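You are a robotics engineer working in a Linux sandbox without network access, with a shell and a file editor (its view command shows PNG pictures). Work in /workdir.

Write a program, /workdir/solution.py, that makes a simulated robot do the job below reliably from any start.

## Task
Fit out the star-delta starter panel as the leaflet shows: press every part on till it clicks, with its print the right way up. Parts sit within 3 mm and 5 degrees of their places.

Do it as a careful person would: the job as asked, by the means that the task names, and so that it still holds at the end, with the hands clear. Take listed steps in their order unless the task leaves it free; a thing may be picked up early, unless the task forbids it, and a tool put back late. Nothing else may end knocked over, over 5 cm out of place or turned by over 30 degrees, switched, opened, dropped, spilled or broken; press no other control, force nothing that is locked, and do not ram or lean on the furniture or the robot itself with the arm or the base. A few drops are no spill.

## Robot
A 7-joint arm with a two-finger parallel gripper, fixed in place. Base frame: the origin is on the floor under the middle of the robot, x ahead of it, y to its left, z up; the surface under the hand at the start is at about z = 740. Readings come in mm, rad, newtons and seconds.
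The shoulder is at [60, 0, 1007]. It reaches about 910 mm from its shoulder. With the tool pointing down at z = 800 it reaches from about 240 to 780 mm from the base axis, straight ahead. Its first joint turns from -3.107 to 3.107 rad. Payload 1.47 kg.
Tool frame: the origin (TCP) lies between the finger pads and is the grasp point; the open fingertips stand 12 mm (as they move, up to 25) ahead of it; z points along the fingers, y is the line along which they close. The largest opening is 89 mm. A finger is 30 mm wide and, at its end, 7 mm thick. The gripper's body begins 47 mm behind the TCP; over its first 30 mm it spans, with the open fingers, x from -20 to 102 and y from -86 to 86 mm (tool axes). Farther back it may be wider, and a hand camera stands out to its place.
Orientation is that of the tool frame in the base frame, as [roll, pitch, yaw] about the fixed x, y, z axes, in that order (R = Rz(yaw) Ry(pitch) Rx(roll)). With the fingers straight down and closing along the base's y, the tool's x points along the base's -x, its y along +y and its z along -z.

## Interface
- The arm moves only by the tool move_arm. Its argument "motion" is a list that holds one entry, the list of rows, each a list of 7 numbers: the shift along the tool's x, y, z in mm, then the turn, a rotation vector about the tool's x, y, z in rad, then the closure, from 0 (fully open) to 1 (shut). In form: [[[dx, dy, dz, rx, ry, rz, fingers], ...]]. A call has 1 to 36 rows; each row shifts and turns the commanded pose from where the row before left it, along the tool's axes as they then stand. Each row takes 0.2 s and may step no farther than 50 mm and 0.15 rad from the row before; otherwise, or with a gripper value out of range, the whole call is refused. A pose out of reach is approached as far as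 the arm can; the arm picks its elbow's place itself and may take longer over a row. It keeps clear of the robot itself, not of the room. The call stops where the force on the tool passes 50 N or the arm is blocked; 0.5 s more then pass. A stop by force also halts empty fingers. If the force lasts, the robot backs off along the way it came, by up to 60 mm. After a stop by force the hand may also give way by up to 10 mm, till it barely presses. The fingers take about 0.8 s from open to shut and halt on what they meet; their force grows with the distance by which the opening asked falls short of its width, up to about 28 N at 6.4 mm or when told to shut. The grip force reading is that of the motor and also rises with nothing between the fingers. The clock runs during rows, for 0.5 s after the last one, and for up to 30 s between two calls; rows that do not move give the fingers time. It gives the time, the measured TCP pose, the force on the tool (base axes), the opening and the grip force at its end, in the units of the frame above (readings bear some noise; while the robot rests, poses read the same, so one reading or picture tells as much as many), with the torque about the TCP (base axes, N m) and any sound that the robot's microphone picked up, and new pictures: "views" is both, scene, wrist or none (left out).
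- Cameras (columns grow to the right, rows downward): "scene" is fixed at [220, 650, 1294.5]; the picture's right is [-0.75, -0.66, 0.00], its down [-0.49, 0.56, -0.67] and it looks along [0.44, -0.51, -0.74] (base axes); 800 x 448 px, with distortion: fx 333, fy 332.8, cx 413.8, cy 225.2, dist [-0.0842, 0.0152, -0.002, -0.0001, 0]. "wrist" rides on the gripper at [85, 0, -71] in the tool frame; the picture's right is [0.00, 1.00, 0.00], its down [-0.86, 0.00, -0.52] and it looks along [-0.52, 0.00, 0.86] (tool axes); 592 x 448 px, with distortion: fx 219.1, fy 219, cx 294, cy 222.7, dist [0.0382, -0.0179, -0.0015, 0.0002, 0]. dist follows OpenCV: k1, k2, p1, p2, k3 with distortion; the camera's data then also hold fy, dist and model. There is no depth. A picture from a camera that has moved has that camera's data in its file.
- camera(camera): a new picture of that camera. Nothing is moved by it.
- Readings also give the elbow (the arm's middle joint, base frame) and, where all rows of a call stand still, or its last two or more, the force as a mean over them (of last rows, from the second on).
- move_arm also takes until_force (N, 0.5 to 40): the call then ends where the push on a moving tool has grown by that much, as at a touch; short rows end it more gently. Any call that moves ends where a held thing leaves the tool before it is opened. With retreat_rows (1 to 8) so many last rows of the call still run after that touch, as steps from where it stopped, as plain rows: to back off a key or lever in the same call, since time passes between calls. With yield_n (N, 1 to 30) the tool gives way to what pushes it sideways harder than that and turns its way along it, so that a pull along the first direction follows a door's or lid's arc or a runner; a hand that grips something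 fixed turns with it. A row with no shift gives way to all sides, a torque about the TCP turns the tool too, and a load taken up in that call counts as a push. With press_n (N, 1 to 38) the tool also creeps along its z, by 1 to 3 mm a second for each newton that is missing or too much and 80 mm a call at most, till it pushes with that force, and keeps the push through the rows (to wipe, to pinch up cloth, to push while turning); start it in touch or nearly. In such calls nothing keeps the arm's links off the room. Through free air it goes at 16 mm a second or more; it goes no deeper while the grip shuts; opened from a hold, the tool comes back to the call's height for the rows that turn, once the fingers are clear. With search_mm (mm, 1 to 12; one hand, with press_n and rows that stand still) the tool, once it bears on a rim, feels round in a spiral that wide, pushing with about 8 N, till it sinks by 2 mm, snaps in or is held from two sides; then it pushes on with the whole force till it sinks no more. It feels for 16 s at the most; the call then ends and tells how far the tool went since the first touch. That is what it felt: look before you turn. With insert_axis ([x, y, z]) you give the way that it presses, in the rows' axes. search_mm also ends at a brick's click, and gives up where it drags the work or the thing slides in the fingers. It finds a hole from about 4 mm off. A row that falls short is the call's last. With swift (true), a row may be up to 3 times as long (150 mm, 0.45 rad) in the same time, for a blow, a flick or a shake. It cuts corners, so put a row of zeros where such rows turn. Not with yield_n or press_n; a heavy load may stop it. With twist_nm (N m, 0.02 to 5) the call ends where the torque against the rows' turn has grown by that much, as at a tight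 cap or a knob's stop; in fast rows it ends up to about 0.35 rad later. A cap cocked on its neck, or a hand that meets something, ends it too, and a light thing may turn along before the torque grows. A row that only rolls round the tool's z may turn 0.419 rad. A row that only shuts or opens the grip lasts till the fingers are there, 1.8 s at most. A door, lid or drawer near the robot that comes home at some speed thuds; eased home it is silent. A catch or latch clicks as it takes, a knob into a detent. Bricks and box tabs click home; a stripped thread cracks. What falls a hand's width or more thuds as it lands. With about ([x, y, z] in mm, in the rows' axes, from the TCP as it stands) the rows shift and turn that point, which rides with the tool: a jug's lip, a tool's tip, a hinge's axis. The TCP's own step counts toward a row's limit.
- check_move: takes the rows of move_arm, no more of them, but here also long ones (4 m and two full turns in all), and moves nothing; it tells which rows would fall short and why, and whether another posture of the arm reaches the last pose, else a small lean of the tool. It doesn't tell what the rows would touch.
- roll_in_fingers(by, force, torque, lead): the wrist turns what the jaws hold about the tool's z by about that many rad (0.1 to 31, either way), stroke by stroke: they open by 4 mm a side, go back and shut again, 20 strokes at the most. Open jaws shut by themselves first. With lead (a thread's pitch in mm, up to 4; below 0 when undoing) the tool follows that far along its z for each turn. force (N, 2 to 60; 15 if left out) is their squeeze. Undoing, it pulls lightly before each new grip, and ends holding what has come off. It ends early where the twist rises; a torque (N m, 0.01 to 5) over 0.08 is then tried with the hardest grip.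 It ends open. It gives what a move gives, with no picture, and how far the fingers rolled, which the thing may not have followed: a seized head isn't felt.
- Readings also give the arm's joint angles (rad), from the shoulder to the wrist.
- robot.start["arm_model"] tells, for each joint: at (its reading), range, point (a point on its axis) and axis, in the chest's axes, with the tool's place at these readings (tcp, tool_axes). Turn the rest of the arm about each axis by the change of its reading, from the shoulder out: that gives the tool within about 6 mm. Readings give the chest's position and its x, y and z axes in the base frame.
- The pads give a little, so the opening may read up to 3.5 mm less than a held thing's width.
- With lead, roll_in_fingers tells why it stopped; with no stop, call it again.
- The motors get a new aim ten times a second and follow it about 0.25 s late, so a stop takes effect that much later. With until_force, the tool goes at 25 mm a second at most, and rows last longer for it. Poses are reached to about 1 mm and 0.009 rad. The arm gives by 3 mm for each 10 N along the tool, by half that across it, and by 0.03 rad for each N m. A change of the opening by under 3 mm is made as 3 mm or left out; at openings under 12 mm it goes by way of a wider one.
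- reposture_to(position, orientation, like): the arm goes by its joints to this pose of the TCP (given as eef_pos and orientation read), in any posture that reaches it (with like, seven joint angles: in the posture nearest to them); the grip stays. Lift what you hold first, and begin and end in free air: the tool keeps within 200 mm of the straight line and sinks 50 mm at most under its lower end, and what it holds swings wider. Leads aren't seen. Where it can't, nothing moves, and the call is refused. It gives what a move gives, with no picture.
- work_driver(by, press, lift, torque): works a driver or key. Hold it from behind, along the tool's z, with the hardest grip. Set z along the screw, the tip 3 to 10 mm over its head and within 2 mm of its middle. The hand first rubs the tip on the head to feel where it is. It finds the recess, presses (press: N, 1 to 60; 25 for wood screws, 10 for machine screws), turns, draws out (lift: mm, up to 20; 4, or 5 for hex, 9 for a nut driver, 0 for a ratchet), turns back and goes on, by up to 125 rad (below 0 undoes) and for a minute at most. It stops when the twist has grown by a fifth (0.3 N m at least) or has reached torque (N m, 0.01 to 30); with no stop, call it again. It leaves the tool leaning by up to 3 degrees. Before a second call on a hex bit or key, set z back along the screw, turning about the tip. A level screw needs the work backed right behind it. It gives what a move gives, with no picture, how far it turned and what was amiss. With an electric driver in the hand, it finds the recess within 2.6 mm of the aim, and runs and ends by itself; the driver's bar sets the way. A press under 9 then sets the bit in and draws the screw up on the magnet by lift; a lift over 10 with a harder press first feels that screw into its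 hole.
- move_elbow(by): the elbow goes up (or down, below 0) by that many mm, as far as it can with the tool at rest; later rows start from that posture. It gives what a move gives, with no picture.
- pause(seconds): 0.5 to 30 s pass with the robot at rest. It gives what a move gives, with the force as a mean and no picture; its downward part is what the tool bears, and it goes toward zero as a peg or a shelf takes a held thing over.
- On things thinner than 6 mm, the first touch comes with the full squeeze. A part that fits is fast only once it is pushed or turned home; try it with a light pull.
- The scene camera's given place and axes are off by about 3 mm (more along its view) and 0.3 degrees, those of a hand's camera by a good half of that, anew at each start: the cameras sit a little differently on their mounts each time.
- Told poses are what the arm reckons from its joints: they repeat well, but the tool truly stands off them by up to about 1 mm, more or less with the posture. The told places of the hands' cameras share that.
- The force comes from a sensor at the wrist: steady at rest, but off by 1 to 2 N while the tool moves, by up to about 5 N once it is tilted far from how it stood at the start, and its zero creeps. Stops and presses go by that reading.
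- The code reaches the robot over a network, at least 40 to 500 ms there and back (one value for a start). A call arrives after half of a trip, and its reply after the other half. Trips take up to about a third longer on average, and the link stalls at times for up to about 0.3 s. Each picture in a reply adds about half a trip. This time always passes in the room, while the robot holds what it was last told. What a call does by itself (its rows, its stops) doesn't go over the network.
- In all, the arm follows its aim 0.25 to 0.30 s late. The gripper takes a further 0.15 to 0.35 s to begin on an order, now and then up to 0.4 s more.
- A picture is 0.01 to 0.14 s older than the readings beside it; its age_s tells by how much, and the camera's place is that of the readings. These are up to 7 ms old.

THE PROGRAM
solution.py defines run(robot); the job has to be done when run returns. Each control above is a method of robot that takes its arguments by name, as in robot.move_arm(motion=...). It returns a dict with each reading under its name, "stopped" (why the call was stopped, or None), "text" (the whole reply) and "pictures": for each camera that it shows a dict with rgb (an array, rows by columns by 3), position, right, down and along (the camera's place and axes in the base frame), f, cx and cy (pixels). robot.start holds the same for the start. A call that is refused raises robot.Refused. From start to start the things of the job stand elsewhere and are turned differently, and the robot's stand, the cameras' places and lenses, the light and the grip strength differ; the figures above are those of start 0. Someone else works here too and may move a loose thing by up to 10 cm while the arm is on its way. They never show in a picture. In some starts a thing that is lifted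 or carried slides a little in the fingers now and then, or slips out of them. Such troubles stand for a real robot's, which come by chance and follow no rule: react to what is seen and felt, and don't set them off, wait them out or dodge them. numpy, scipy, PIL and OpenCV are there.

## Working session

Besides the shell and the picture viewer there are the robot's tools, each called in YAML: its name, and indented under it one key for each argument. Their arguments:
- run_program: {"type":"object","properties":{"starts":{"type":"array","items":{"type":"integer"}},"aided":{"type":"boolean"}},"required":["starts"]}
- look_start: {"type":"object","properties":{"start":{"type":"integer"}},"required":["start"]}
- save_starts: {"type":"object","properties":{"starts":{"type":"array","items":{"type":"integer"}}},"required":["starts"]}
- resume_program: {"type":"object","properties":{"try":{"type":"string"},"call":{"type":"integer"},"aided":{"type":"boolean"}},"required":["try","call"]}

Start 0 reads:
time_s: 0.0
eef_pos: [455.2, 87.0, 1050.4]
orientation: [3.14, 0.002, 3.142]
ft_force: [0.0, 0.0, 0.0]
moment: [0.0, 0.0, 0.0]
finger_gap: 88.9
grasp_force: 0.0
joint angles: [1.628, -0.702, -1.04, 2.028, -0.592, 1.524, -2.4]
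elbow: [115.1, -166.0, 1248.0]
chest position: [0.1, 0.2, 1007.1]
chest axes: [[1.0, -0.0004, 0.0], [0.0004, 1.0, 0.0], [0.0, 0.0, 1.0]]
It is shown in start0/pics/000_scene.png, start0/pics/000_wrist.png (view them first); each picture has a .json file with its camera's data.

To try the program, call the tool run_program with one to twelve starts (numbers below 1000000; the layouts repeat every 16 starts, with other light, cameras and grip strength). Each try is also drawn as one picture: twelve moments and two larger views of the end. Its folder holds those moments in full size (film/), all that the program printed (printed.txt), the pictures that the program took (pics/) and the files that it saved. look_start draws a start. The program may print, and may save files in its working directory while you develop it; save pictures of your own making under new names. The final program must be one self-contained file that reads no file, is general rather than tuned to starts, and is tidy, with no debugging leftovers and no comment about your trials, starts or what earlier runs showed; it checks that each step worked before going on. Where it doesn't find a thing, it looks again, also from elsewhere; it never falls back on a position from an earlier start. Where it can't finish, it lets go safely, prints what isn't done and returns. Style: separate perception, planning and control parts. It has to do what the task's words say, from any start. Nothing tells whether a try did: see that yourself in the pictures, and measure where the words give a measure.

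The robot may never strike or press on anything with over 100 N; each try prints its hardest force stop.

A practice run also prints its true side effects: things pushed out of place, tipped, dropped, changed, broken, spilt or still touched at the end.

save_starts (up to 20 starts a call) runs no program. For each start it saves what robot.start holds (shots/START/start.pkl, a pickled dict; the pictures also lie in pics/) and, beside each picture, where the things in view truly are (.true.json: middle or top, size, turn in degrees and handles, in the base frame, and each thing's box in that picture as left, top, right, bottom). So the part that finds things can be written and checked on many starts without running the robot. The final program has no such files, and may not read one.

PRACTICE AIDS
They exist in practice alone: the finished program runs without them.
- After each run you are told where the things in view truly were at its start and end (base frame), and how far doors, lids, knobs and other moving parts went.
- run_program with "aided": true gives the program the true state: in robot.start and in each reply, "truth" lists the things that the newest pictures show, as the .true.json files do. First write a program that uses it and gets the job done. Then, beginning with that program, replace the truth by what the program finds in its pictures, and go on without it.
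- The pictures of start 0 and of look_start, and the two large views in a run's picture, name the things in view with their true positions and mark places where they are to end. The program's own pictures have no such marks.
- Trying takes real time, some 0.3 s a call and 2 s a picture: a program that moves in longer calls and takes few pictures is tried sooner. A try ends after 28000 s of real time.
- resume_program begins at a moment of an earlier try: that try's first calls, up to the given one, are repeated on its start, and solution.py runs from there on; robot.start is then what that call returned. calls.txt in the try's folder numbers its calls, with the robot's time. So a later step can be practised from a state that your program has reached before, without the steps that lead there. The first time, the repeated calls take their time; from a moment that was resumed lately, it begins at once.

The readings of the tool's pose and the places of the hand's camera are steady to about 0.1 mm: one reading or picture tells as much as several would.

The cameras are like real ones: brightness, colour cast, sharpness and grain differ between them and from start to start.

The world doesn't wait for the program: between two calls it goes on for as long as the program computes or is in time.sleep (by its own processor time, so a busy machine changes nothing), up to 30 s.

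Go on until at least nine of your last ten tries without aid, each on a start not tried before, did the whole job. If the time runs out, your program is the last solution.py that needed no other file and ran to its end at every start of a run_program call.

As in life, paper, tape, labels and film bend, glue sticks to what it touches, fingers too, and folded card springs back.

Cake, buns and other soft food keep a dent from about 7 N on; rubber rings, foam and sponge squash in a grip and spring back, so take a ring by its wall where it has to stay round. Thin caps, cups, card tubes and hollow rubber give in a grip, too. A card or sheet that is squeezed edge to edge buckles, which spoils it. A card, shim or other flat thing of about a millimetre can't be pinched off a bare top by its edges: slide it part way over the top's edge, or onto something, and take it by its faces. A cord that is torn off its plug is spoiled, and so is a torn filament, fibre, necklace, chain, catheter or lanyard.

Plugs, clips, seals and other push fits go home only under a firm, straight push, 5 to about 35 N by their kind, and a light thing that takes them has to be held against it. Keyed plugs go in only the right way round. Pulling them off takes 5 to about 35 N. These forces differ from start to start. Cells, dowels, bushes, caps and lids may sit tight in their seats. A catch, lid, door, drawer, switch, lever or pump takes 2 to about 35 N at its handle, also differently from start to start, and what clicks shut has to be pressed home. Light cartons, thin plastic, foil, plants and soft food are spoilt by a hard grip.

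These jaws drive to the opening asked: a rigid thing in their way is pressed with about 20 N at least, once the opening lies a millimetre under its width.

```bash
cd /workdir; ls -laR . | head -50; cat start0/pics/*.json; nproc; free -g; python3 -c "import sys, cv2, numpy, scipy; print(sys.version, cv2.__version__, numpy.__version__, scipy.__version__)"; pip list 2>/dev/null
```

```text
.:
total 16
drwxr-xr-x  4 agent agent 4096 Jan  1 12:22 .
drwxr-xr-x 22 root  root  4096 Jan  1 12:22 ..
drwxr-xr-x  2 agent agent 4096 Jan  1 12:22 pics
drwxr-xr-x  3 agent agent 4096 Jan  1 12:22 start0

./pics:
total 8
drwxr-xr-x 2 agent agent 4096 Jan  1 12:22 .
drwxr-xr-x 4 agent agent 4096 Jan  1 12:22 ..

./start0:
total 12
drwxr-xr-x 3 agent agent 4096 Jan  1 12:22 .
drwxr-xr-x 4 agent agent 4096 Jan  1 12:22 ..
drwxr-xr-x 2 agent agent 4096 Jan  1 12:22 pics

./start0/pics:
total 1024
drwxr-xr-x 2 agent agent   4096 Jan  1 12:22 .
drwxr-xr-x 3 agent agent   4096 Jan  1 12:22 ..
-rw-r--r-- 1 agent agent    276 Jan  1  1970 000_scene.json
-rw-r--r-- 1 agent agent 606066 Jan  1  1970 000_scene.png
-rw-r--r-- 1 agent agent    270 Jan  1  1970 000_wrist.json
-rw-r--r-- 1 agent agent 422161 Jan  1  1970 000_wrist.png
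{"position": [220.0, 650.0, 1294.5], "right": [-0.7538, -0.6571, 0.0], "down": [-0.4851, 0.5565, -0.6746], "along": [0.4433, -0.5085, -0.7382], "f": 333.0, "cx": 413.8, "cy": 225.2, "fy": 332.8, "dist": [-0.0842, 0.0152, -0.002, -0.0001, 0], "model": "radial", "age_s": 0.099}{"position": [369.4, 86.0, 1120.4], "right": [0.0004, 1.0, 0.002], "down": [0.8543, -0.0013, 0.5198], "along": [0.5198, 0.0014, -0.8543], "f": 219.1, "cx": 294.0, "cy": 222.7, "fy": 219.0, "dist": [0.0382, -0.0179, -0.0015, 0.0002, 0], "model": "radial", "age_s": 0.115}2
               total        used        free      shared  buff/cache   available
Mem:               3           0           3           0           0           3
Swap:              0           0           0
3.13.15 (main, Aug  5 2026, 12:25:43) [GCC 15.3.0] 4.12.0 2.3.5 1.16.1
```

View /workdir/start0/pics/000_scene.png

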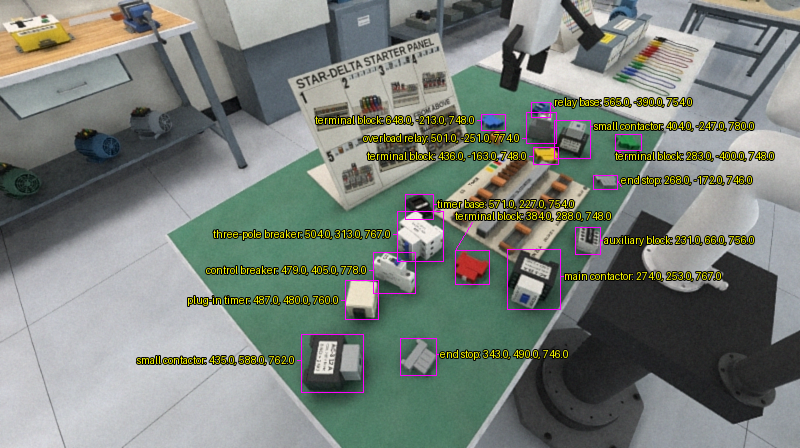

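View /workdir/start0/pics/000_wrist.png

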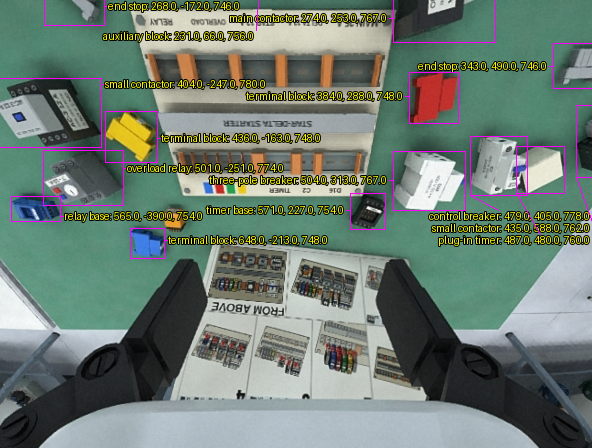

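save_starts:
  starts: [0,1,2,3,4,5,6,7,8,9,10,11,12,13,14,15]

```text
shots/0: start.pkl, pics/000_scene.true.json, pics/000_wrist.true.json
shots/1: start.pkl, pics/000_scene.true.json, pics/000_wrist.true.json
shots/2: start.pkl, pics/000_scene.true.json, pics/000_wrist.true.json
shots/3: start.pkl, pics/000_scene.true.json, pics/000_wrist.true.json
shots/4: start.pkl, pics/000_scene.true.json, pics/000_wrist.true.json
shots/5: start.pkl, pics/000_scene.true.json, pics/000_wrist.true.json
shots/6: start.pkl, pics/000_scene.true.json, pics/000_wrist.true.json
shots/7: start.pkl, pics/000_scene.true.json, pics/000_wrist.true.json
shots/8: start.pkl, pics/000_scene.true.json, pics/000_wrist.true.json
shots/9: start.pkl, pics/000_scene.true.json, pics/000_wrist.true.json
shots/10: start.pkl, pics/000_scene.true.json, pics/000_wrist.true.json
shots/11: start.pkl, pics/000_scene.true.json, pics/000_wrist.true.json
shots/12: start.pkl, pics/000_scene.true.json, pics/000_wrist.true.json
shots/13: start.pkl, pics/000_scene.true.json, pics/000_wrist.true.json
shots/14: start.pkl, pics/000_scene.true.json, pics/000_wrist.true.json
shots/15: start.pkl, pics/000_scene.true.json, pics/000_wrist.true.json
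```

```bash
cd /workdir; ls -la shots/0 shots/0/pics; cat shots/0/pics/000_scene.true.json; echo; cat shots/0/pics/000_wrist.true.json; python3 -c "
import pickle
d=pickle.load(open('shots/0/start.pkl','rb'))
for k,v in d.items():
    if k=='pictures':
        for c,p in v.items():
            print(c,{a:(b if a!='rgb' else b.shape) for a,b in p.items()})
    else: print(k,':',v)
"
```

```text
shots/0:
total 1844
drwxr-xr-x  3 agent agent    4096 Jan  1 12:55 .
drwxr-xr-x 18 agent agent    4096 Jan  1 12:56 ..
drwxr-xr-x  2 agent agent    4096 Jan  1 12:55 pics
-rw-r--r--  1 agent agent 1873752 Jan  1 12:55 start.pkl

shots/0/pics:
total 1020
drwxr-xr-x 2 agent agent   4096 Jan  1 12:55 .
drwxr-xr-x 3 agent agent   4096 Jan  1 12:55 ..
-rw-r--r-- 1 agent agent    276 Jan  1  1970 000_scene.json
-rw-r--r-- 1 agent agent 603230 Jan  1  1970 000_scene.png
-rw-r--r-- 1 agent agent   2798 Jan  1  1970 000_scene.true.json
-rw-r--r-- 1 agent agent    270 Jan  1  1970 000_wrist.json
-rw-r--r-- 1 agent agent 412812 Jan  1  1970 000_wrist.png
-rw-r--r-- 1 agent agent   2758 Jan  1  1970 000_wrist.true.json
{"time_s": 0.0, "things": [{"name": "end stop", "centre": [343.0, 490.0, 746.0], "size": [12.0, 52.0, 42.0], "yaw": 6.0, "tilt": 90, "foot_top_z": [740.0, 752.0], "box": [400, 338, 436, 375]}, {"name": "terminal block", "centre": [436.0, -163.0, 748.0], "size": [16.0, 58.0, 54.0], "yaw": -44.0, "tilt": 90, "foot_top_z": [740.0, 756.0], "box": [533, 147, 558, 164]}, {"name": "terminal block", "centre": [283.0, -400.0, 748.0], "size": [16.0, 58.0, 54.0], "yaw": -139.0, "tilt": 90, "foot_top_z": [740.0, 756.0], "box": [615, 134, 641, 150]}, {"name": "terminal block", "centre": [384.0, 288.0, 748.0], "size": [16.0, 58.0, 54.0], "yaw": -79.0, "tilt": 90, "foot_top_z": [740.0, 756.0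], "box": [455, 250, 489, 284]}, {"name": "terminal block", "centre": [648.0, -213.0, 748.0], "size": [16.0, 58.0, 54.0], "yaw": -104.0, "tilt": 90, "foot_top_z": [740.0, 756.0], "box": [481, 114, 505, 130]}, {"name": "end stop", "centre": [268.0, -172.0, 746.0], "size": [12.0, 52.0, 42.0], "yaw": -47.0, "tilt": 90, "foot_top_z": [740.0, 752.0], "box": [593, 175, 617, 189]}, {"name": "timer base", "centre": [571.0, 227.0, 754.0], "size": [40.0, 58.0, 28.0], "yaw": -109.0, "tilt": 0, "foot_top_z": [740.0, 768.0], "box": [405, 194, 433, 219]}, {"name": "control breaker", "centre": [479.0, 405.0, 778.0], "size": [18.0, 80.0, 76.0], "yaw": -78.0, "tilt": 0, "foot_top_z": [740.0, 816.0], "box": [373, 252, 415, 293]}, {"name": "three-pole breaker", "centre": [504.0, 313.0, 767.0], "size": [54.0, 80.0, 76.0], "yaw": -95.0, "tilt": 90, "foot_top_z": [740.0, 794.0], "box": [397, 211, 443, 261]}, {"name": "relay base", "centre": [565.0, -390.0, 754.0], "size": [30.0, 58.0, 28.0], "yaw": 171.0, "tilt": 0, "foot_top_z": [740.0, 768.0], "box": [531, 102, 550, 117]}, {"name": "overload relay", "centre": [501.0, -251.0, 774.0], "size": [45.0, 70.0, 69.0], "yaw": -72.0, "tilt": 0, "foot_top_z": [740.0, 809.0], "box": [526, 112, 556, 143]}, {"name": "small contactor", "centre": [404.0, -247.0, 780.0], "size": [45.0, 75.0, 80.0], "yaw": -80.0, "tilt": 0, "foot_top_z": [740.0, 820.0], "box": [554, 120, 590, 158]}, {"name": "small contactor", "centre": [435.0, 588.0, 762.0], "size": [45.0, 75.0, 80.0], "yaw": 42.0, "tilt": 90, "foot_top_z": [740.0, 785.0], "box": [301, 334, 363, 392]}, {"name": "main contactor", "centre": [274.0, 253.0, 767.0], "size": [55.0, 75.0, 86.0], "yaw": -61.0, "tilt": 90, "foot_top_z": [740.0, 795.0], "box": [507, 249, 560, 309]}, {"name": "auxiliary block", "centre":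 [231.0, 66.0, 756.0], "size": [44.0, 40.0, 32.0], "yaw": 107.0, "tilt": 0, "foot_top_z": [740.0, 772.0], "box": [575, 227, 600, 254]}, {"name": "plug-in timer", "centre": [487.0, 480.0, 760.0], "size": [40.0, 48.0, 66.0], "yaw": 130.0, "tilt": 90, "foot_top_z": [740.0, 780.0], "box": [345, 280, 378, 319]}]}
{"time_s": 0.0, "things": [{"name": "end stop", "centre": [343.0, 490.0, 746.0], "size": [12.0, 52.0, 42.0], "yaw": 6.0, "tilt": 90, "foot_top_z": [740.0, 752.0], "box": [553, 43, 607, 88]}, {"name": "terminal block", "centre": [436.0, -163.0, 748.0], "size": [16.0, 58.0, 54.0], "yaw": -44.0, "tilt": 90, "foot_top_z": [740.0, 756.0], "box": [105, 111, 157, 162]}, {"name": "terminal block", "centre": [283.0, -400.0, 748.0], "size": [16.0, 58.0, 54.0], "yaw": -139.0, "tilt": 90, "foot_top_z": [740.0, 756.0]}, {"name": "terminal block", "centre": [384.0, 288.0, 748.0], "size": [16.0, 58.0, 54.0], "yaw": -79.0, "tilt": 90, "foot_top_z": [740.0, 756.0], "box": [409, 72, 458, 123]}, {"name": "terminal block", "centre": [648.0, -213.0, 748.0], "size": [16.0, 58.0, 54.0], "yaw": -104.0, "tilt": 90, "foot_top_z": [740.0, 756.0], "box": [130, 228, 164, 258]}, {"name": "end stop", "centre": [268.0, -172.0, 746.0], "size": [12.0, 52.0, 42.0], "yaw": -47.0, "tilt": 90, "foot_top_z": [740.0, 752.0], "box": [44, -33, 104, 25]}, {"name": "timer base", "centre": [571.0, 227.0, 754.0], "size": [40.0, 58.0, 28.0], "yaw": -109.0, "tilt": 0, "foot_top_z": [740.0, 768.0], "box": [350, 193, 385, 229]}, {"name": "control breaker", "centre": [479.0, 405.0, 778.0], "size": [18.0, 80.0, 76.0], "yaw": -78.0, "tilt": 0, "foot_top_z": [740.0, 816.0], "box": [470, 136, 527, 195]}, {"name": "three-pole breaker", "centre": [504.0, 313.0, 767.0], "size": [54.0, 80.0, 76.0], "yaw": -95.0, "tilt": 90,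 "foot_top_z": [740.0, 794.0], "box": [393, 151, 465, 210]}, {"name": "relay base", "centre": [565.0, -390.0, 754.0], "size": [30.0, 58.0, 28.0], "yaw": 171.0, "tilt": 0, "foot_top_z": [740.0, 768.0], "box": [11, 196, 60, 221]}, {"name": "overload relay", "centre": [501.0, -251.0, 774.0], "size": [45.0, 70.0, 69.0], "yaw": -72.0, "tilt": 0, "foot_top_z": [740.0, 809.0], "box": [43, 150, 123, 205]}, {"name": "small contactor", "centre": [404.0, -247.0, 780.0], "size": [45.0, 75.0, 80.0], "yaw": -80.0, "tilt": 0, "foot_top_z": [740.0, 820.0], "box": [-7, 78, 101, 147]}, {"name": "small contactor", "centre": [435.0, 588.0, 762.0], "size": [45.0, 75.0, 80.0], "yaw": 42.0, "tilt": 90, "foot_top_z": [740.0, 785.0], "box": [576, 105, 625, 177]}, {"name": "main contactor", "centre": [274.0, 253.0, 767.0], "size": [55.0, 75.0, 86.0], "yaw": -61.0, "tilt": 90, "foot_top_z": [740.0, 795.0], "box": [393, -37, 495, 42]}, {"name": "auxiliary block", "centre": [231.0, 66.0, 756.0], "size": [44.0, 40.0, 32.0], "yaw": 107.0, "tilt": 0, "foot_top_z": [740.0, 772.0], "box": [260, -37, 285, -27]}, {"name": "plug-in timer", "centre": [487.0, 480.0, 760.0], "size": [40.0, 48.0, 66.0], "yaw": 130.0, "tilt": 90, "foot_top_z": [740.0, 780.0], "box": [516, 146, 564, 193]}]}stopped : None
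text : time_s: 0.0
eef_pos: [455.2, 87.0, 1050.4]
orientation: [3.14, 0.002, 3.142]
ft_force: [0.0, 0.0, 0.0]
moment: [0.0, 0.0, 0.0]
finger_gap: 88.9
grasp_force: 0.0
joint angles: [1.628, -0.702, -1.04, 2.028, -0.592, 1.524, -2.4]
elbow: [115.1, -166.0, 1248.0]
chest position: [0.1, 0.2, 1007.1]
chest axes: [[1.0, -0.0004, 0.0], [0.0004, 1.0, 0.0], [0.0, 0.0, 1.0]]
time_s : 0.0
eef_pos : [455.2, 87.0, 1050.4]
orientation : [3.14, 0.002, 3.142]
ft_force : [0.0, 0.0, 0.0]
moment : [0.0, 0.0, 0.0]
finger_gap : 88.9
grasp_force : 0.0
joint angles : [1.628, -0.702, -1.04, 2.028, -0.592, 1.524, -2.4]
elbow : [115.1, -166.0, 1248.0]
chest position : [0.1, 0.2, 1007.1]
chest axes : [[1.0, -0.0004, 0.0], [0.0004, 1.0, 0.0], [0.0, 0.0, 1.0]]
scene {'position': array([ 220. ,  650. , 1294.5]), 'right': array([-0.7538, -0.6571,  0.    ]), 'down': array([-0.4851,  0.5565, -0.6746]), 'along': array([ 0.4433, -0.5085, -0.7382]), 'f': 333.0, 'cx': 413.8, 'cy': 225.2, 'fy': 332.8, 'dist': array([-0.0842,  0.0152, -0.002 , -0.0001,  0.    ]), 'model': 'radial', 'age_s': 0.099, 'rgb': (448, 800, 3)}
wrist {'position': array([ 369.4,   86. , 1120.4]), 'right': array([4.e-04, 1.e+00, 2.e-03]), 'down': array([ 0.8543, -0.0013,  0.5198]), 'along': array([ 0.5198,  0.0014, -0.8543]), 'f': 219.1, 'cx': 294.0, 'cy': 222.7, 'fy': 219.0, 'dist': array([ 0.0382, -0.0179, -0.0015,  0.0002,  0.    ]), 'model': 'radial', 'age_s': 0.115, 'rgb': (448, 592, 3)}
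arm_model : {'at': [1.62822, -0.70145, -1.04091, 2.02807, -0.59149, 1.52367, -2.40035], 'range': [[-3.05433, 3.05433], [-2.02458, 2.05949], [-3.05433, 3.05433], [-0.05236, 3.15905], [-3.05433, 3.05433], [-1.65806, 3.10669], [-3.05433, 3.05433]], 'point': [[60.0, 0.0, 0.0], [60.0, 0.0, 0.0], [70.9, -188.8, 223.8], [114.9, -165.9, 240.9], [398.5, 35.3, 289.9], [398.5, 35.3, 289.9], [454.7, 86.7, 193.1]], 'axis': [[0.0, 0.0, 1.0], [-0.9984, -0.0574, 0.0], [0.037, -0.6443, 0.7639], [-0.5425, 0.629, 0.5568], [0.7367, 0.6748, -0.0446], [-0.6755, 0.7374, -0.0002], [0.0019, 0.0015, -1.0]], 'slides': [False, False, False, False, False, False, False], 'tcp': [455.0, 87.0, 43.3], 'tool_axes': [[-1.0, -0.0003, -0.0019], [-0.0003, 1.0, 0.0015], [0.0019, 0.0015, -1.0]]}
```

```bash
cd /workdir; mkdir -p dev v; cat > dev/ls_truth.py <<'E'
import json,pickle
for s in range(16):
    t=json.load(open(f'shots/{s}/pics/000_scene.true.json'))
    w=json.load(open(f'shots/{s}/pics/000_wrist.true.json'))
    d=pickle.load(open(f'shots/{s}/start.pkl','rb'))
    print('START',s,d['eef_pos'],d['orientation'],d['chest position'],d['chest axes'][0], d['pictures']['scene']['position'], d['pictures']['scene']['f'], d['pictures']['wrist']['f'],d['pictures']['wrist']['rgb'].shape, len(t['things']),len(w['things']))
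    if s<4:
      for x in t['things']:
        print('   ',x['name'],x['centre'],x['size'],x['yaw'],x['tilt'],x['foot_top_z'], {k:v for k,v in x.items() if k not in ('name','centre','size','yaw','tilt','foot_top_z','box')})
E
python3 dev/ls_truth.py
python3 -c "
import cv2
a=cv2.imread('shots/0/pics/000_scene.png'); cv2.imwrite('v/a.png',cv2.resize(a[20:400,260:680],None,fx=3.5,fy=3.5,interpolation=cv2.INTER_CUBIC))
a=cv2.imread('shots/0/pics/000_wrist.png'); cv2.imwrite('v/b.png',cv2.resize(a[::-1,::-1],None,fx=2.6,fy=2.6,interpolation=cv2.INTER_CUBIC))
"
```

```text
START 0 [455.2, 87.0, 1050.4] [3.14, 0.002, 3.142] [0.1, 0.2, 1007.1] [1.0, -0.0004, 0.0] [ 220.   650.  1294.5] 333.0 219.1 (448, 592, 3) 16 16
    end stop [343.0, 490.0, 746.0] [12.0, 52.0, 42.0] 6.0 90 [740.0, 752.0] {}
    terminal block [436.0, -163.0, 748.0] [16.0, 58.0, 54.0] -44.0 90 [740.0, 756.0] {}
    terminal block [283.0, -400.0, 748.0] [16.0, 58.0, 54.0] -139.0 90 [740.0, 756.0] {}
    terminal block [384.0, 288.0, 748.0] [16.0, 58.0, 54.0] -79.0 90 [740.0, 756.0] {}
    terminal block [648.0, -213.0, 748.0] [16.0, 58.0, 54.0] -104.0 90 [740.0, 756.0] {}
    end stop [268.0, -172.0, 746.0] [12.0, 52.0, 42.0] -47.0 90 [740.0, 752.0] {}
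    timer base [571.0, 227.0, 754.0] [40.0, 58.0, 28.0] -109.0 0 [740.0, 768.0] {}
    control breaker [479.0, 405.0, 778.0] [18.0, 80.0, 76.0] -78.0 0 [740.0, 816.0] {}
    three-pole breaker [504.0, 313.0, 767.0] [54.0, 80.0, 76.0] -95.0 90 [740.0, 794.0] {}
    relay base [565.0, -390.0, 754.0] [30.0, 58.0, 28.0] 171.0 0 [740.0, 768.0] {}
    overload relay [501.0, -251.0, 774.0] [45.0, 70.0, 69.0] -72.0 0 [740.0, 809.0] {}
    small contactor [404.0, -247.0, 780.0] [45.0, 75.0, 80.0] -80.0 0 [740.0, 820.0] {}
    small contactor [435.0, 588.0, 762.0] [45.0, 75.0, 80.0] 42.0 90 [740.0, 785.0] {}
    main contactor [274.0, 253.0, 767.0] [55.0, 75.0, 86.0] -61.0 90 [740.0, 795.0] {}
    auxiliary block [231.0, 66.0, 756.0] [44.0, 40.0, 32.0] 107.0 0 [740.0, 772.0] {}
    plug-in timer [487.0, 480.0, 760.0] [40.0, 48.0, 66.0] 130.0 90 [740.0, 780.0] {}
START 1 [374.8, 113.3, 1069.1] [3.141, -0.002, -3.141] [-0.1, -0.1, 1007.0] [1.0, -0.0004, 0.0] [ 220.   650.  1294.5] 369.1 219.1 (448, 592, 3) 16 16
    end stop [467.0, 552.0, 746.0] [12.0, 52.0, 42.0] -17.0 90 [740.0, 752.0] {}
    terminal block [627.0, -167.0, 748.0] [16.0, 58.0, 54.0] -126.0 90 [740.0, 756.0] {}
    terminal block [371.0, -395.0, 748.0] [16.0, 58.0, 54.0] 33.0 90 [740.0, 756.0] {}
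    terminal block [290.0, 268.0, 748.0] [16.0, 58.0, 54.0] -103.0 90 [740.0, 756.0] {}
    terminal block [308.0, -300.0, 748.0] [16.0, 58.0, 54.0] -27.0 90 [740.0, 756.0] {}
    end stop [314.0, -214.0, 746.0] [12.0, 52.0, 42.0] -20.0 90 [740.0, 752.0] {}
    timer base [633.0, 462.0, 754.0] [40.0, 58.0, 28.0] 118.0 0 [740.0, 768.0] {}
    control breaker [430.0, 342.0, 778.0] [18.0, 80.0, 76.0] -87.0 0 [740.0, 816.0] {}
    three-pole breaker [604.0, 170.0, 778.0] [54.0, 80.0, 76.0] 36.0 1 [740.0, 817.0] {}
    relay base [604.0, -427.0, 754.0] [30.0, 58.0, 28.0] 54.0 0 [740.0, 768.0] {}
    overload relay [454.0, -246.0, 762.0] [45.0, 70.0, 69.0] -13.0 90 [740.0, 785.0] {}
    small contactor [666.0, -297.0, 762.0] [45.0, 75.0, 80.0] -102.0 90 [740.0, 785.0] {}
    small contactor [719.0, 299.0, 762.0] [45.0, 75.0, 80.0] 47.0 90 [740.0, 785.0] {}
    main contactor [427.0, 236.0, 767.0] [55.0, 75.0, 86.0] -139.0 90 [740.0, 795.0] {}
    auxiliary block [444.0, 413.0, 756.0] [44.0, 40.0, 32.0] 78.0 0 [740.0, 772.0] {}
    plug-in timer [597.0, 352.0, 760.0] [40.0, 48.0, 66.0] -92.0 90 [740.0, 780.0] {}
START 2 [278.1, 313.2, 1021.9] [-3.14, -0.002, -3.141] [-0.0, -0.1, 1007.0] [1.0, -0.0004, 0.0] [ 220.  -650.  1454.5] 323.4 219.1 (448, 592, 3) 16 16
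    end stop [583.0, 144.0, 746.0] [12.0, 52.0, 42.0] 39.0 90 [740.0, 752.0] {}
    terminal block [262.0, -415.0, 748.0] [16.0, 58.0, 54.0] 23.0 90 [740.0, 756.0] {}
    terminal block [472.0, -246.0, 748.0] [16.0, 58.0, 54.0] -7.0 90 [740.0, 756.0] {}
    terminal block [290.0, 241.0, 748.0] [16.0, 58.0, 54.0] -69.0 90 [740.0, 756.0] {}
    terminal block [582.0, 1.0, 748.0] [16.0, 58.0, 54.0] 5.0 90 [740.0, 756.0] {}
    end stop [617.0, -240.0, 746.0] [12.0, 52.0, 42.0] -111.0 90 [740.0, 752.0] {}
    timer base [650.0, 515.0, 754.0] [40.0, 58.0, 28.0] -65.0 0 [740.0, 768.0] {}
    control breaker [387.0, 329.0, 778.0] [18.0, 80.0, 76.0] -81.0 0 [740.0, 816.0] {}
    three-pole breaker [505.0, 297.0, 767.0] [54.0, 80.0, 76.0] -75.0 90 [740.0, 794.0] {}
    relay base [721.0, -292.0, 754.0] [30.0, 58.0, 28.0] 24.0 0 [740.0, 768.0] {}
    overload relay [494.0, -373.0, 762.0] [45.0, 70.0, 69.0] -101.0 90 [740.0, 785.0] {}
    small contactor [341.0, -167.0, 762.0] [45.0, 75.0, 80.0] -119.0 90 [740.0, 785.0] {}
    small contactor [419.0, 480.0, 762.0] [45.0, 75.0, 80.0] 16.0 90 [740.0, 785.0] {}
    main contactor [279.0, 347.0, 767.0] [55.0, 75.0, 86.0] -103.0 90 [740.0, 795.0] {}
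    auxiliary block [260.0, 150.0, 756.0] [44.0, 40.0, 32.0] -75.0 0 [740.0, 772.0] {}
    plug-in timer [725.0, 346.0, 760.0] [40.0, 48.0, 66.0] -6.0 90 [740.0, 780.0] {}
START 3 [388.7, -47.9, 1083.4] [-3.142, 0.0, -3.142] [-0.0, -0.0, 1007.1] [1.0, -0.0004, 0.0] [ 220.   500.  1454.5] 358.5 219.1 (448, 592, 3) 16 16
    end stop [347.0, 435.0, 746.0] [12.0, 52.0, 42.0] 146.0 90 [740.0, 752.0] {}
    terminal block [447.0, -80.0, 767.0] [16.0, 58.0, 54.0] 79.0 0 [740.0, 794.0] {}
    terminal block [277.0, 18.0, 748.0] [16.0, 58.0, 54.0] 15.0 90 [740.0, 756.0] {}
    terminal block [351.0, 609.0, 748.0] [16.0, 58.0, 54.0] 21.0 90 [740.0, 756.0] {}
    terminal block [629.0, -16.0, 748.0] [16.0, 58.0, 54.0] 8.0 90 [740.0, 756.0] {}
    end stop [532.0, -108.0, 746.0] [12.0, 52.0, 42.0] 106.0 90 [740.0, 752.0] {}
    timer base [473.0, 605.0, 754.0] [40.0, 58.0, 28.0] -14.0 0 [740.0, 768.0] {}
    control breaker [518.0, 425.0, 778.0] [18.0, 80.0, 76.0] -118.0 0 [740.0, 816.0] {}
    three-pole breaker [629.0, 390.0, 767.0] [54.0, 80.0, 76.0] -111.0 90 [740.0, 794.0] {}
    relay base [649.0, -353.0, 754.0] [30.0, 58.0, 28.0] -174.0 0 [740.0, 768.0] {}
    overload relay [598.0, -195.0, 762.0] [45.0, 70.0, 69.0] 1.0 90 [740.0, 785.0] {}
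    small contactor [466.0, -212.0, 762.0] [45.0, 75.0, 80.0] 70.0 90 [740.0, 785.0] {}
    small contactor [275.0, 286.0, 762.0] [45.0, 75.0, 80.0] 18.0 90 [740.0, 785.0] {}
    main contactor [407.0, 339.0, 767.0] [55.0, 75.0, 86.0] 179.0 90 [740.0, 795.0] {}
    auxiliary block [712.0, 492.0, 756.0] [44.0, 40.0, 32.0] -166.0 0 [740.0, 772.0] {}
    plug-in timer [629.0, 242.0, 760.0] [40.0, 48.0, 66.0] -84.0 90 [740.0, 780.0] {}
START 4 [470.4, 214.6, 1073.5] [-3.142, 0.0, 3.14] [-0.1, 0.1, 1007.0] [1.0, -0.0004, 0.0] [  50.  650. 1459.] 372.9 219.1 (448, 592, 3) 16 16
START 5 [460.3, -52.7, 1064.1] [-3.142, 0.0, -3.138] [-0.0, -0.1, 1007.0] [1.0, 0.0, 0.0] [ 400.  -500.  1454.5] 377.5 219.1 (448, 592, 3) 16 16
START 6 [324.4, 322.3, 1038.6] [3.14, 0.0, 3.14] [0.0, -0.1, 1007.0] [1.0, -0.0004, 0.0] [ 220.  -500.  1454.5] 376.3 219.1 (448, 592, 3) 16 16
START 7 [180.4, 329.2, 1025.7] [3.14, 0.0, 3.14] [-0.0, 0.1, 1007.0] [1.0, -0.0004, 0.0] [ 400.   500.  1454.5] 340.3 219.1 (448, 592, 3) 16 16
START 8 [450.8, -261.4, 1043.2] [3.141, 0.0, 3.14] [0.1, 0.0, 1006.9] [1.0, -0.0004, 0.0] [ 400.   650.  1454.5] 377.7 219.1 (448, 592, 3) 16 16
START 9 [435.1, -279.1, 1048.0] [3.141, 0.002, -3.142] [-0.1, 0.0, 1006.8] [1.0, -0.0004, 0.0] [ 220.   500.  1294.5] 388.6 219.1 (448, 592, 3) 16 16
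START 10 [386.7, 136.9, 1088.3] [-3.142, 0.002, -3.14] [0.0, -0.1, 1007.0] [1.0, 0.0002, 0.0] [  50.   650.  1294.5] 282.1 219.1 (448, 592, 3) 16 16
START 11 [91.8, 372.4, 994.9] [3.141, 0.0, -3.142] [-0.0, 0.0, 1007.1] [1.0, 0.0002, 0.0] [  50.   650.  1294.5] 379.2 219.1 (448, 592, 3) 16 16
START 12 [183.4, 408.8, 1088.9] [3.141, 0.0, -3.138] [-0.1, 0.2, 1006.9] [1.0, 0.0002, 0.0] [ 400.  500. 1459.] 373.2 219.1 (448, 592, 3) 16 16
START 13 [403.3, 202.2, 1057.4] [-3.142, 0.0, 3.14] [-0.0, 0.2, 1007.1] [1.0, -0.0004, 0.0] [  50.   650.  1294.5] 364.5 219.1 (448, 592, 3) 16 16
START 14 [58.1, 410.5, 1084.9] [3.142, 0.002, -3.14] [0.0, -0.1, 1007.0] [1.0, 0.0002, 0.0] [ 400.   650.  1454.5] 297.7 219.1 (448, 592, 3) 16 16
START 15 [51.3, 382.0, 1044.7] [-3.142, 0.0, 3.141] [-0.0, 0.0, 1007.1] [1.0, -0.0004, 0.0] [ 400.   500.  1452.2] 319.1 219.1 (448, 592, 3) 16 16
```

View /workdir/v/a.png

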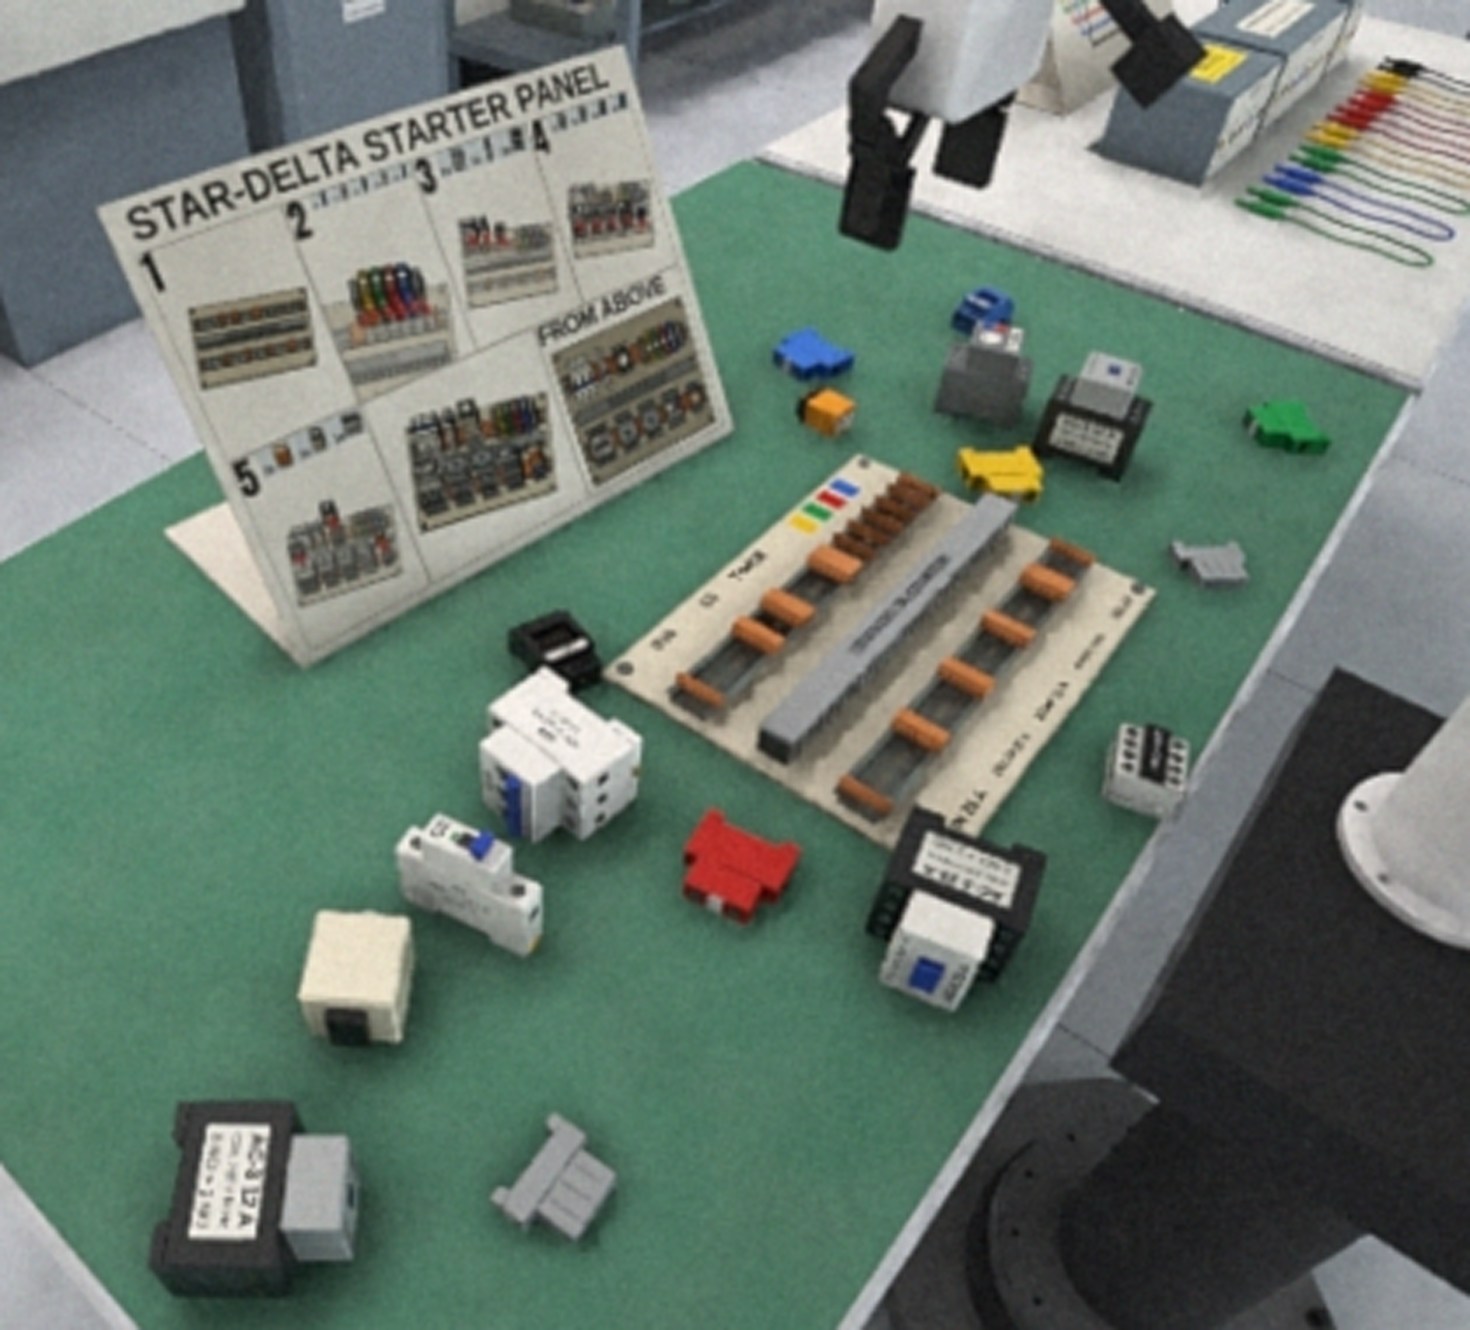

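View /workdir/v/b.png

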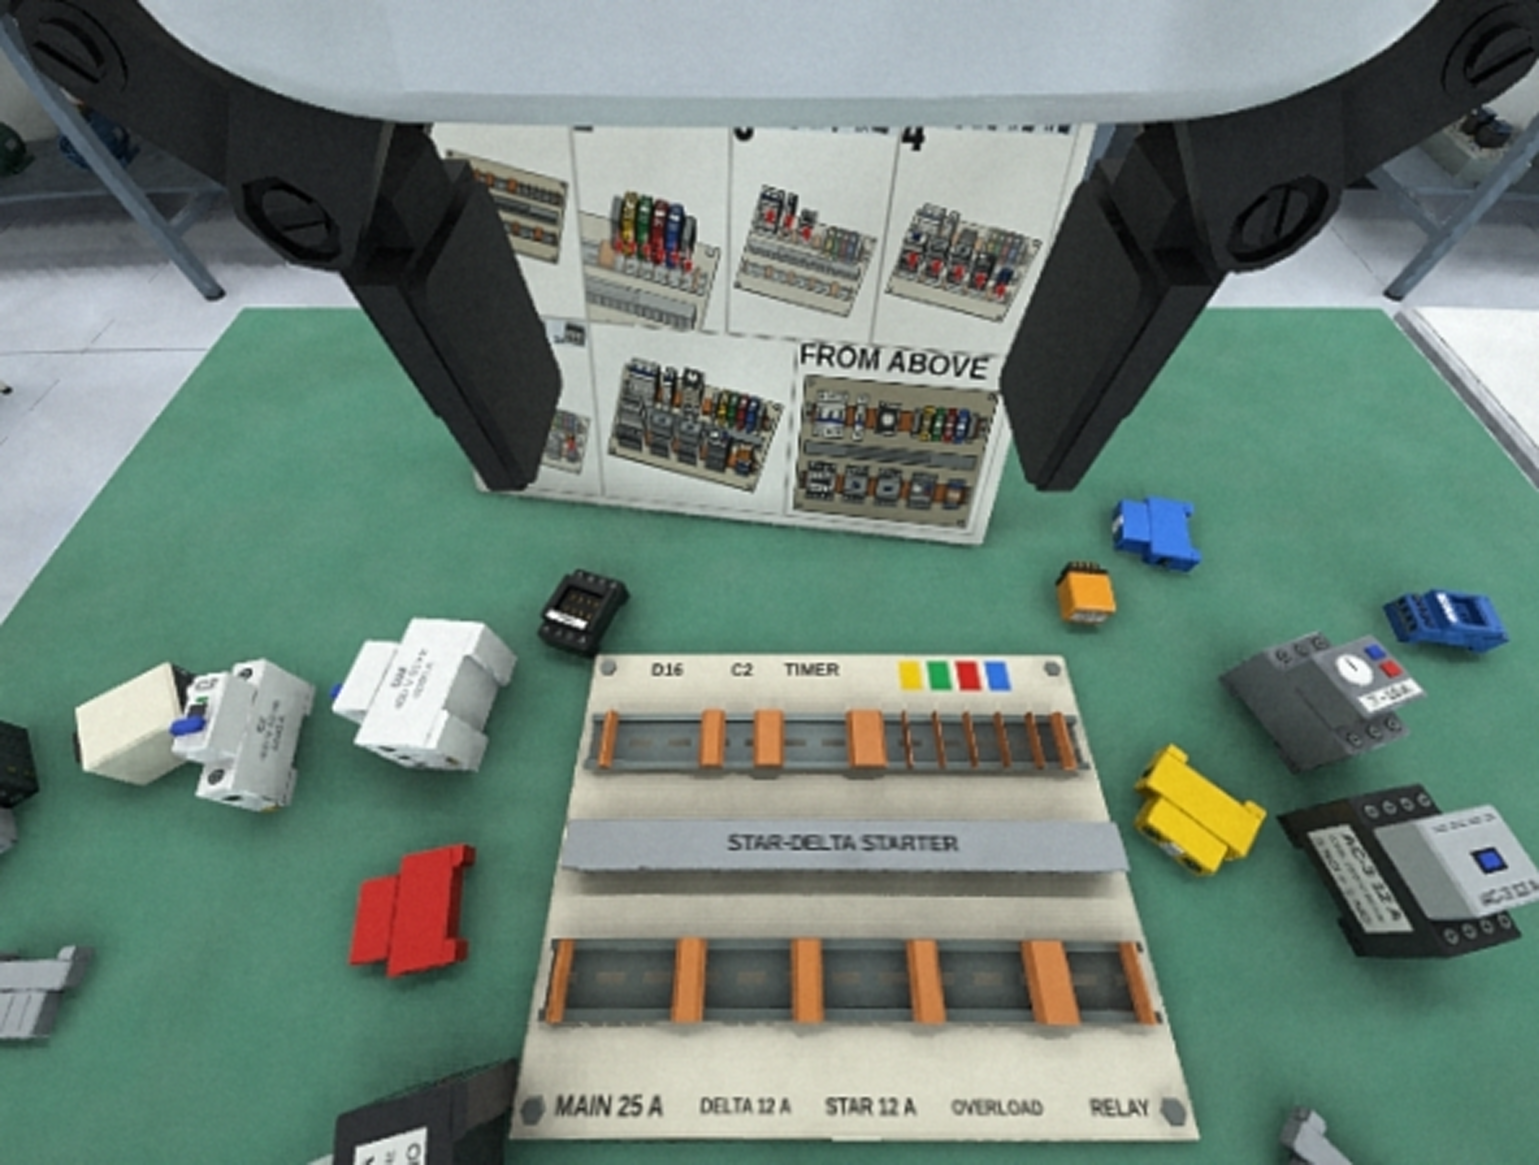

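```bash
cd /workdir; python3 -c "
import cv2,numpy as np
for k in range(4):
    rows=[]
    for s in range(4*k,4*k+4):
        a=cv2.imread(f'shots/{s}/pics/000_scene.png'); b=cv2.imread(f'shots/{s}/pics/000_wrist.png')[::-1,::-1]
        r=np.hstack([a,b]).copy(); cv2.putText(r,str(s),(10,30),0,1,(0,0,255),2); rows.append(r)
    cv2.imwrite(f'v/all{k}.png',np.vstack(rows))
"
```

```text
(no output)
```

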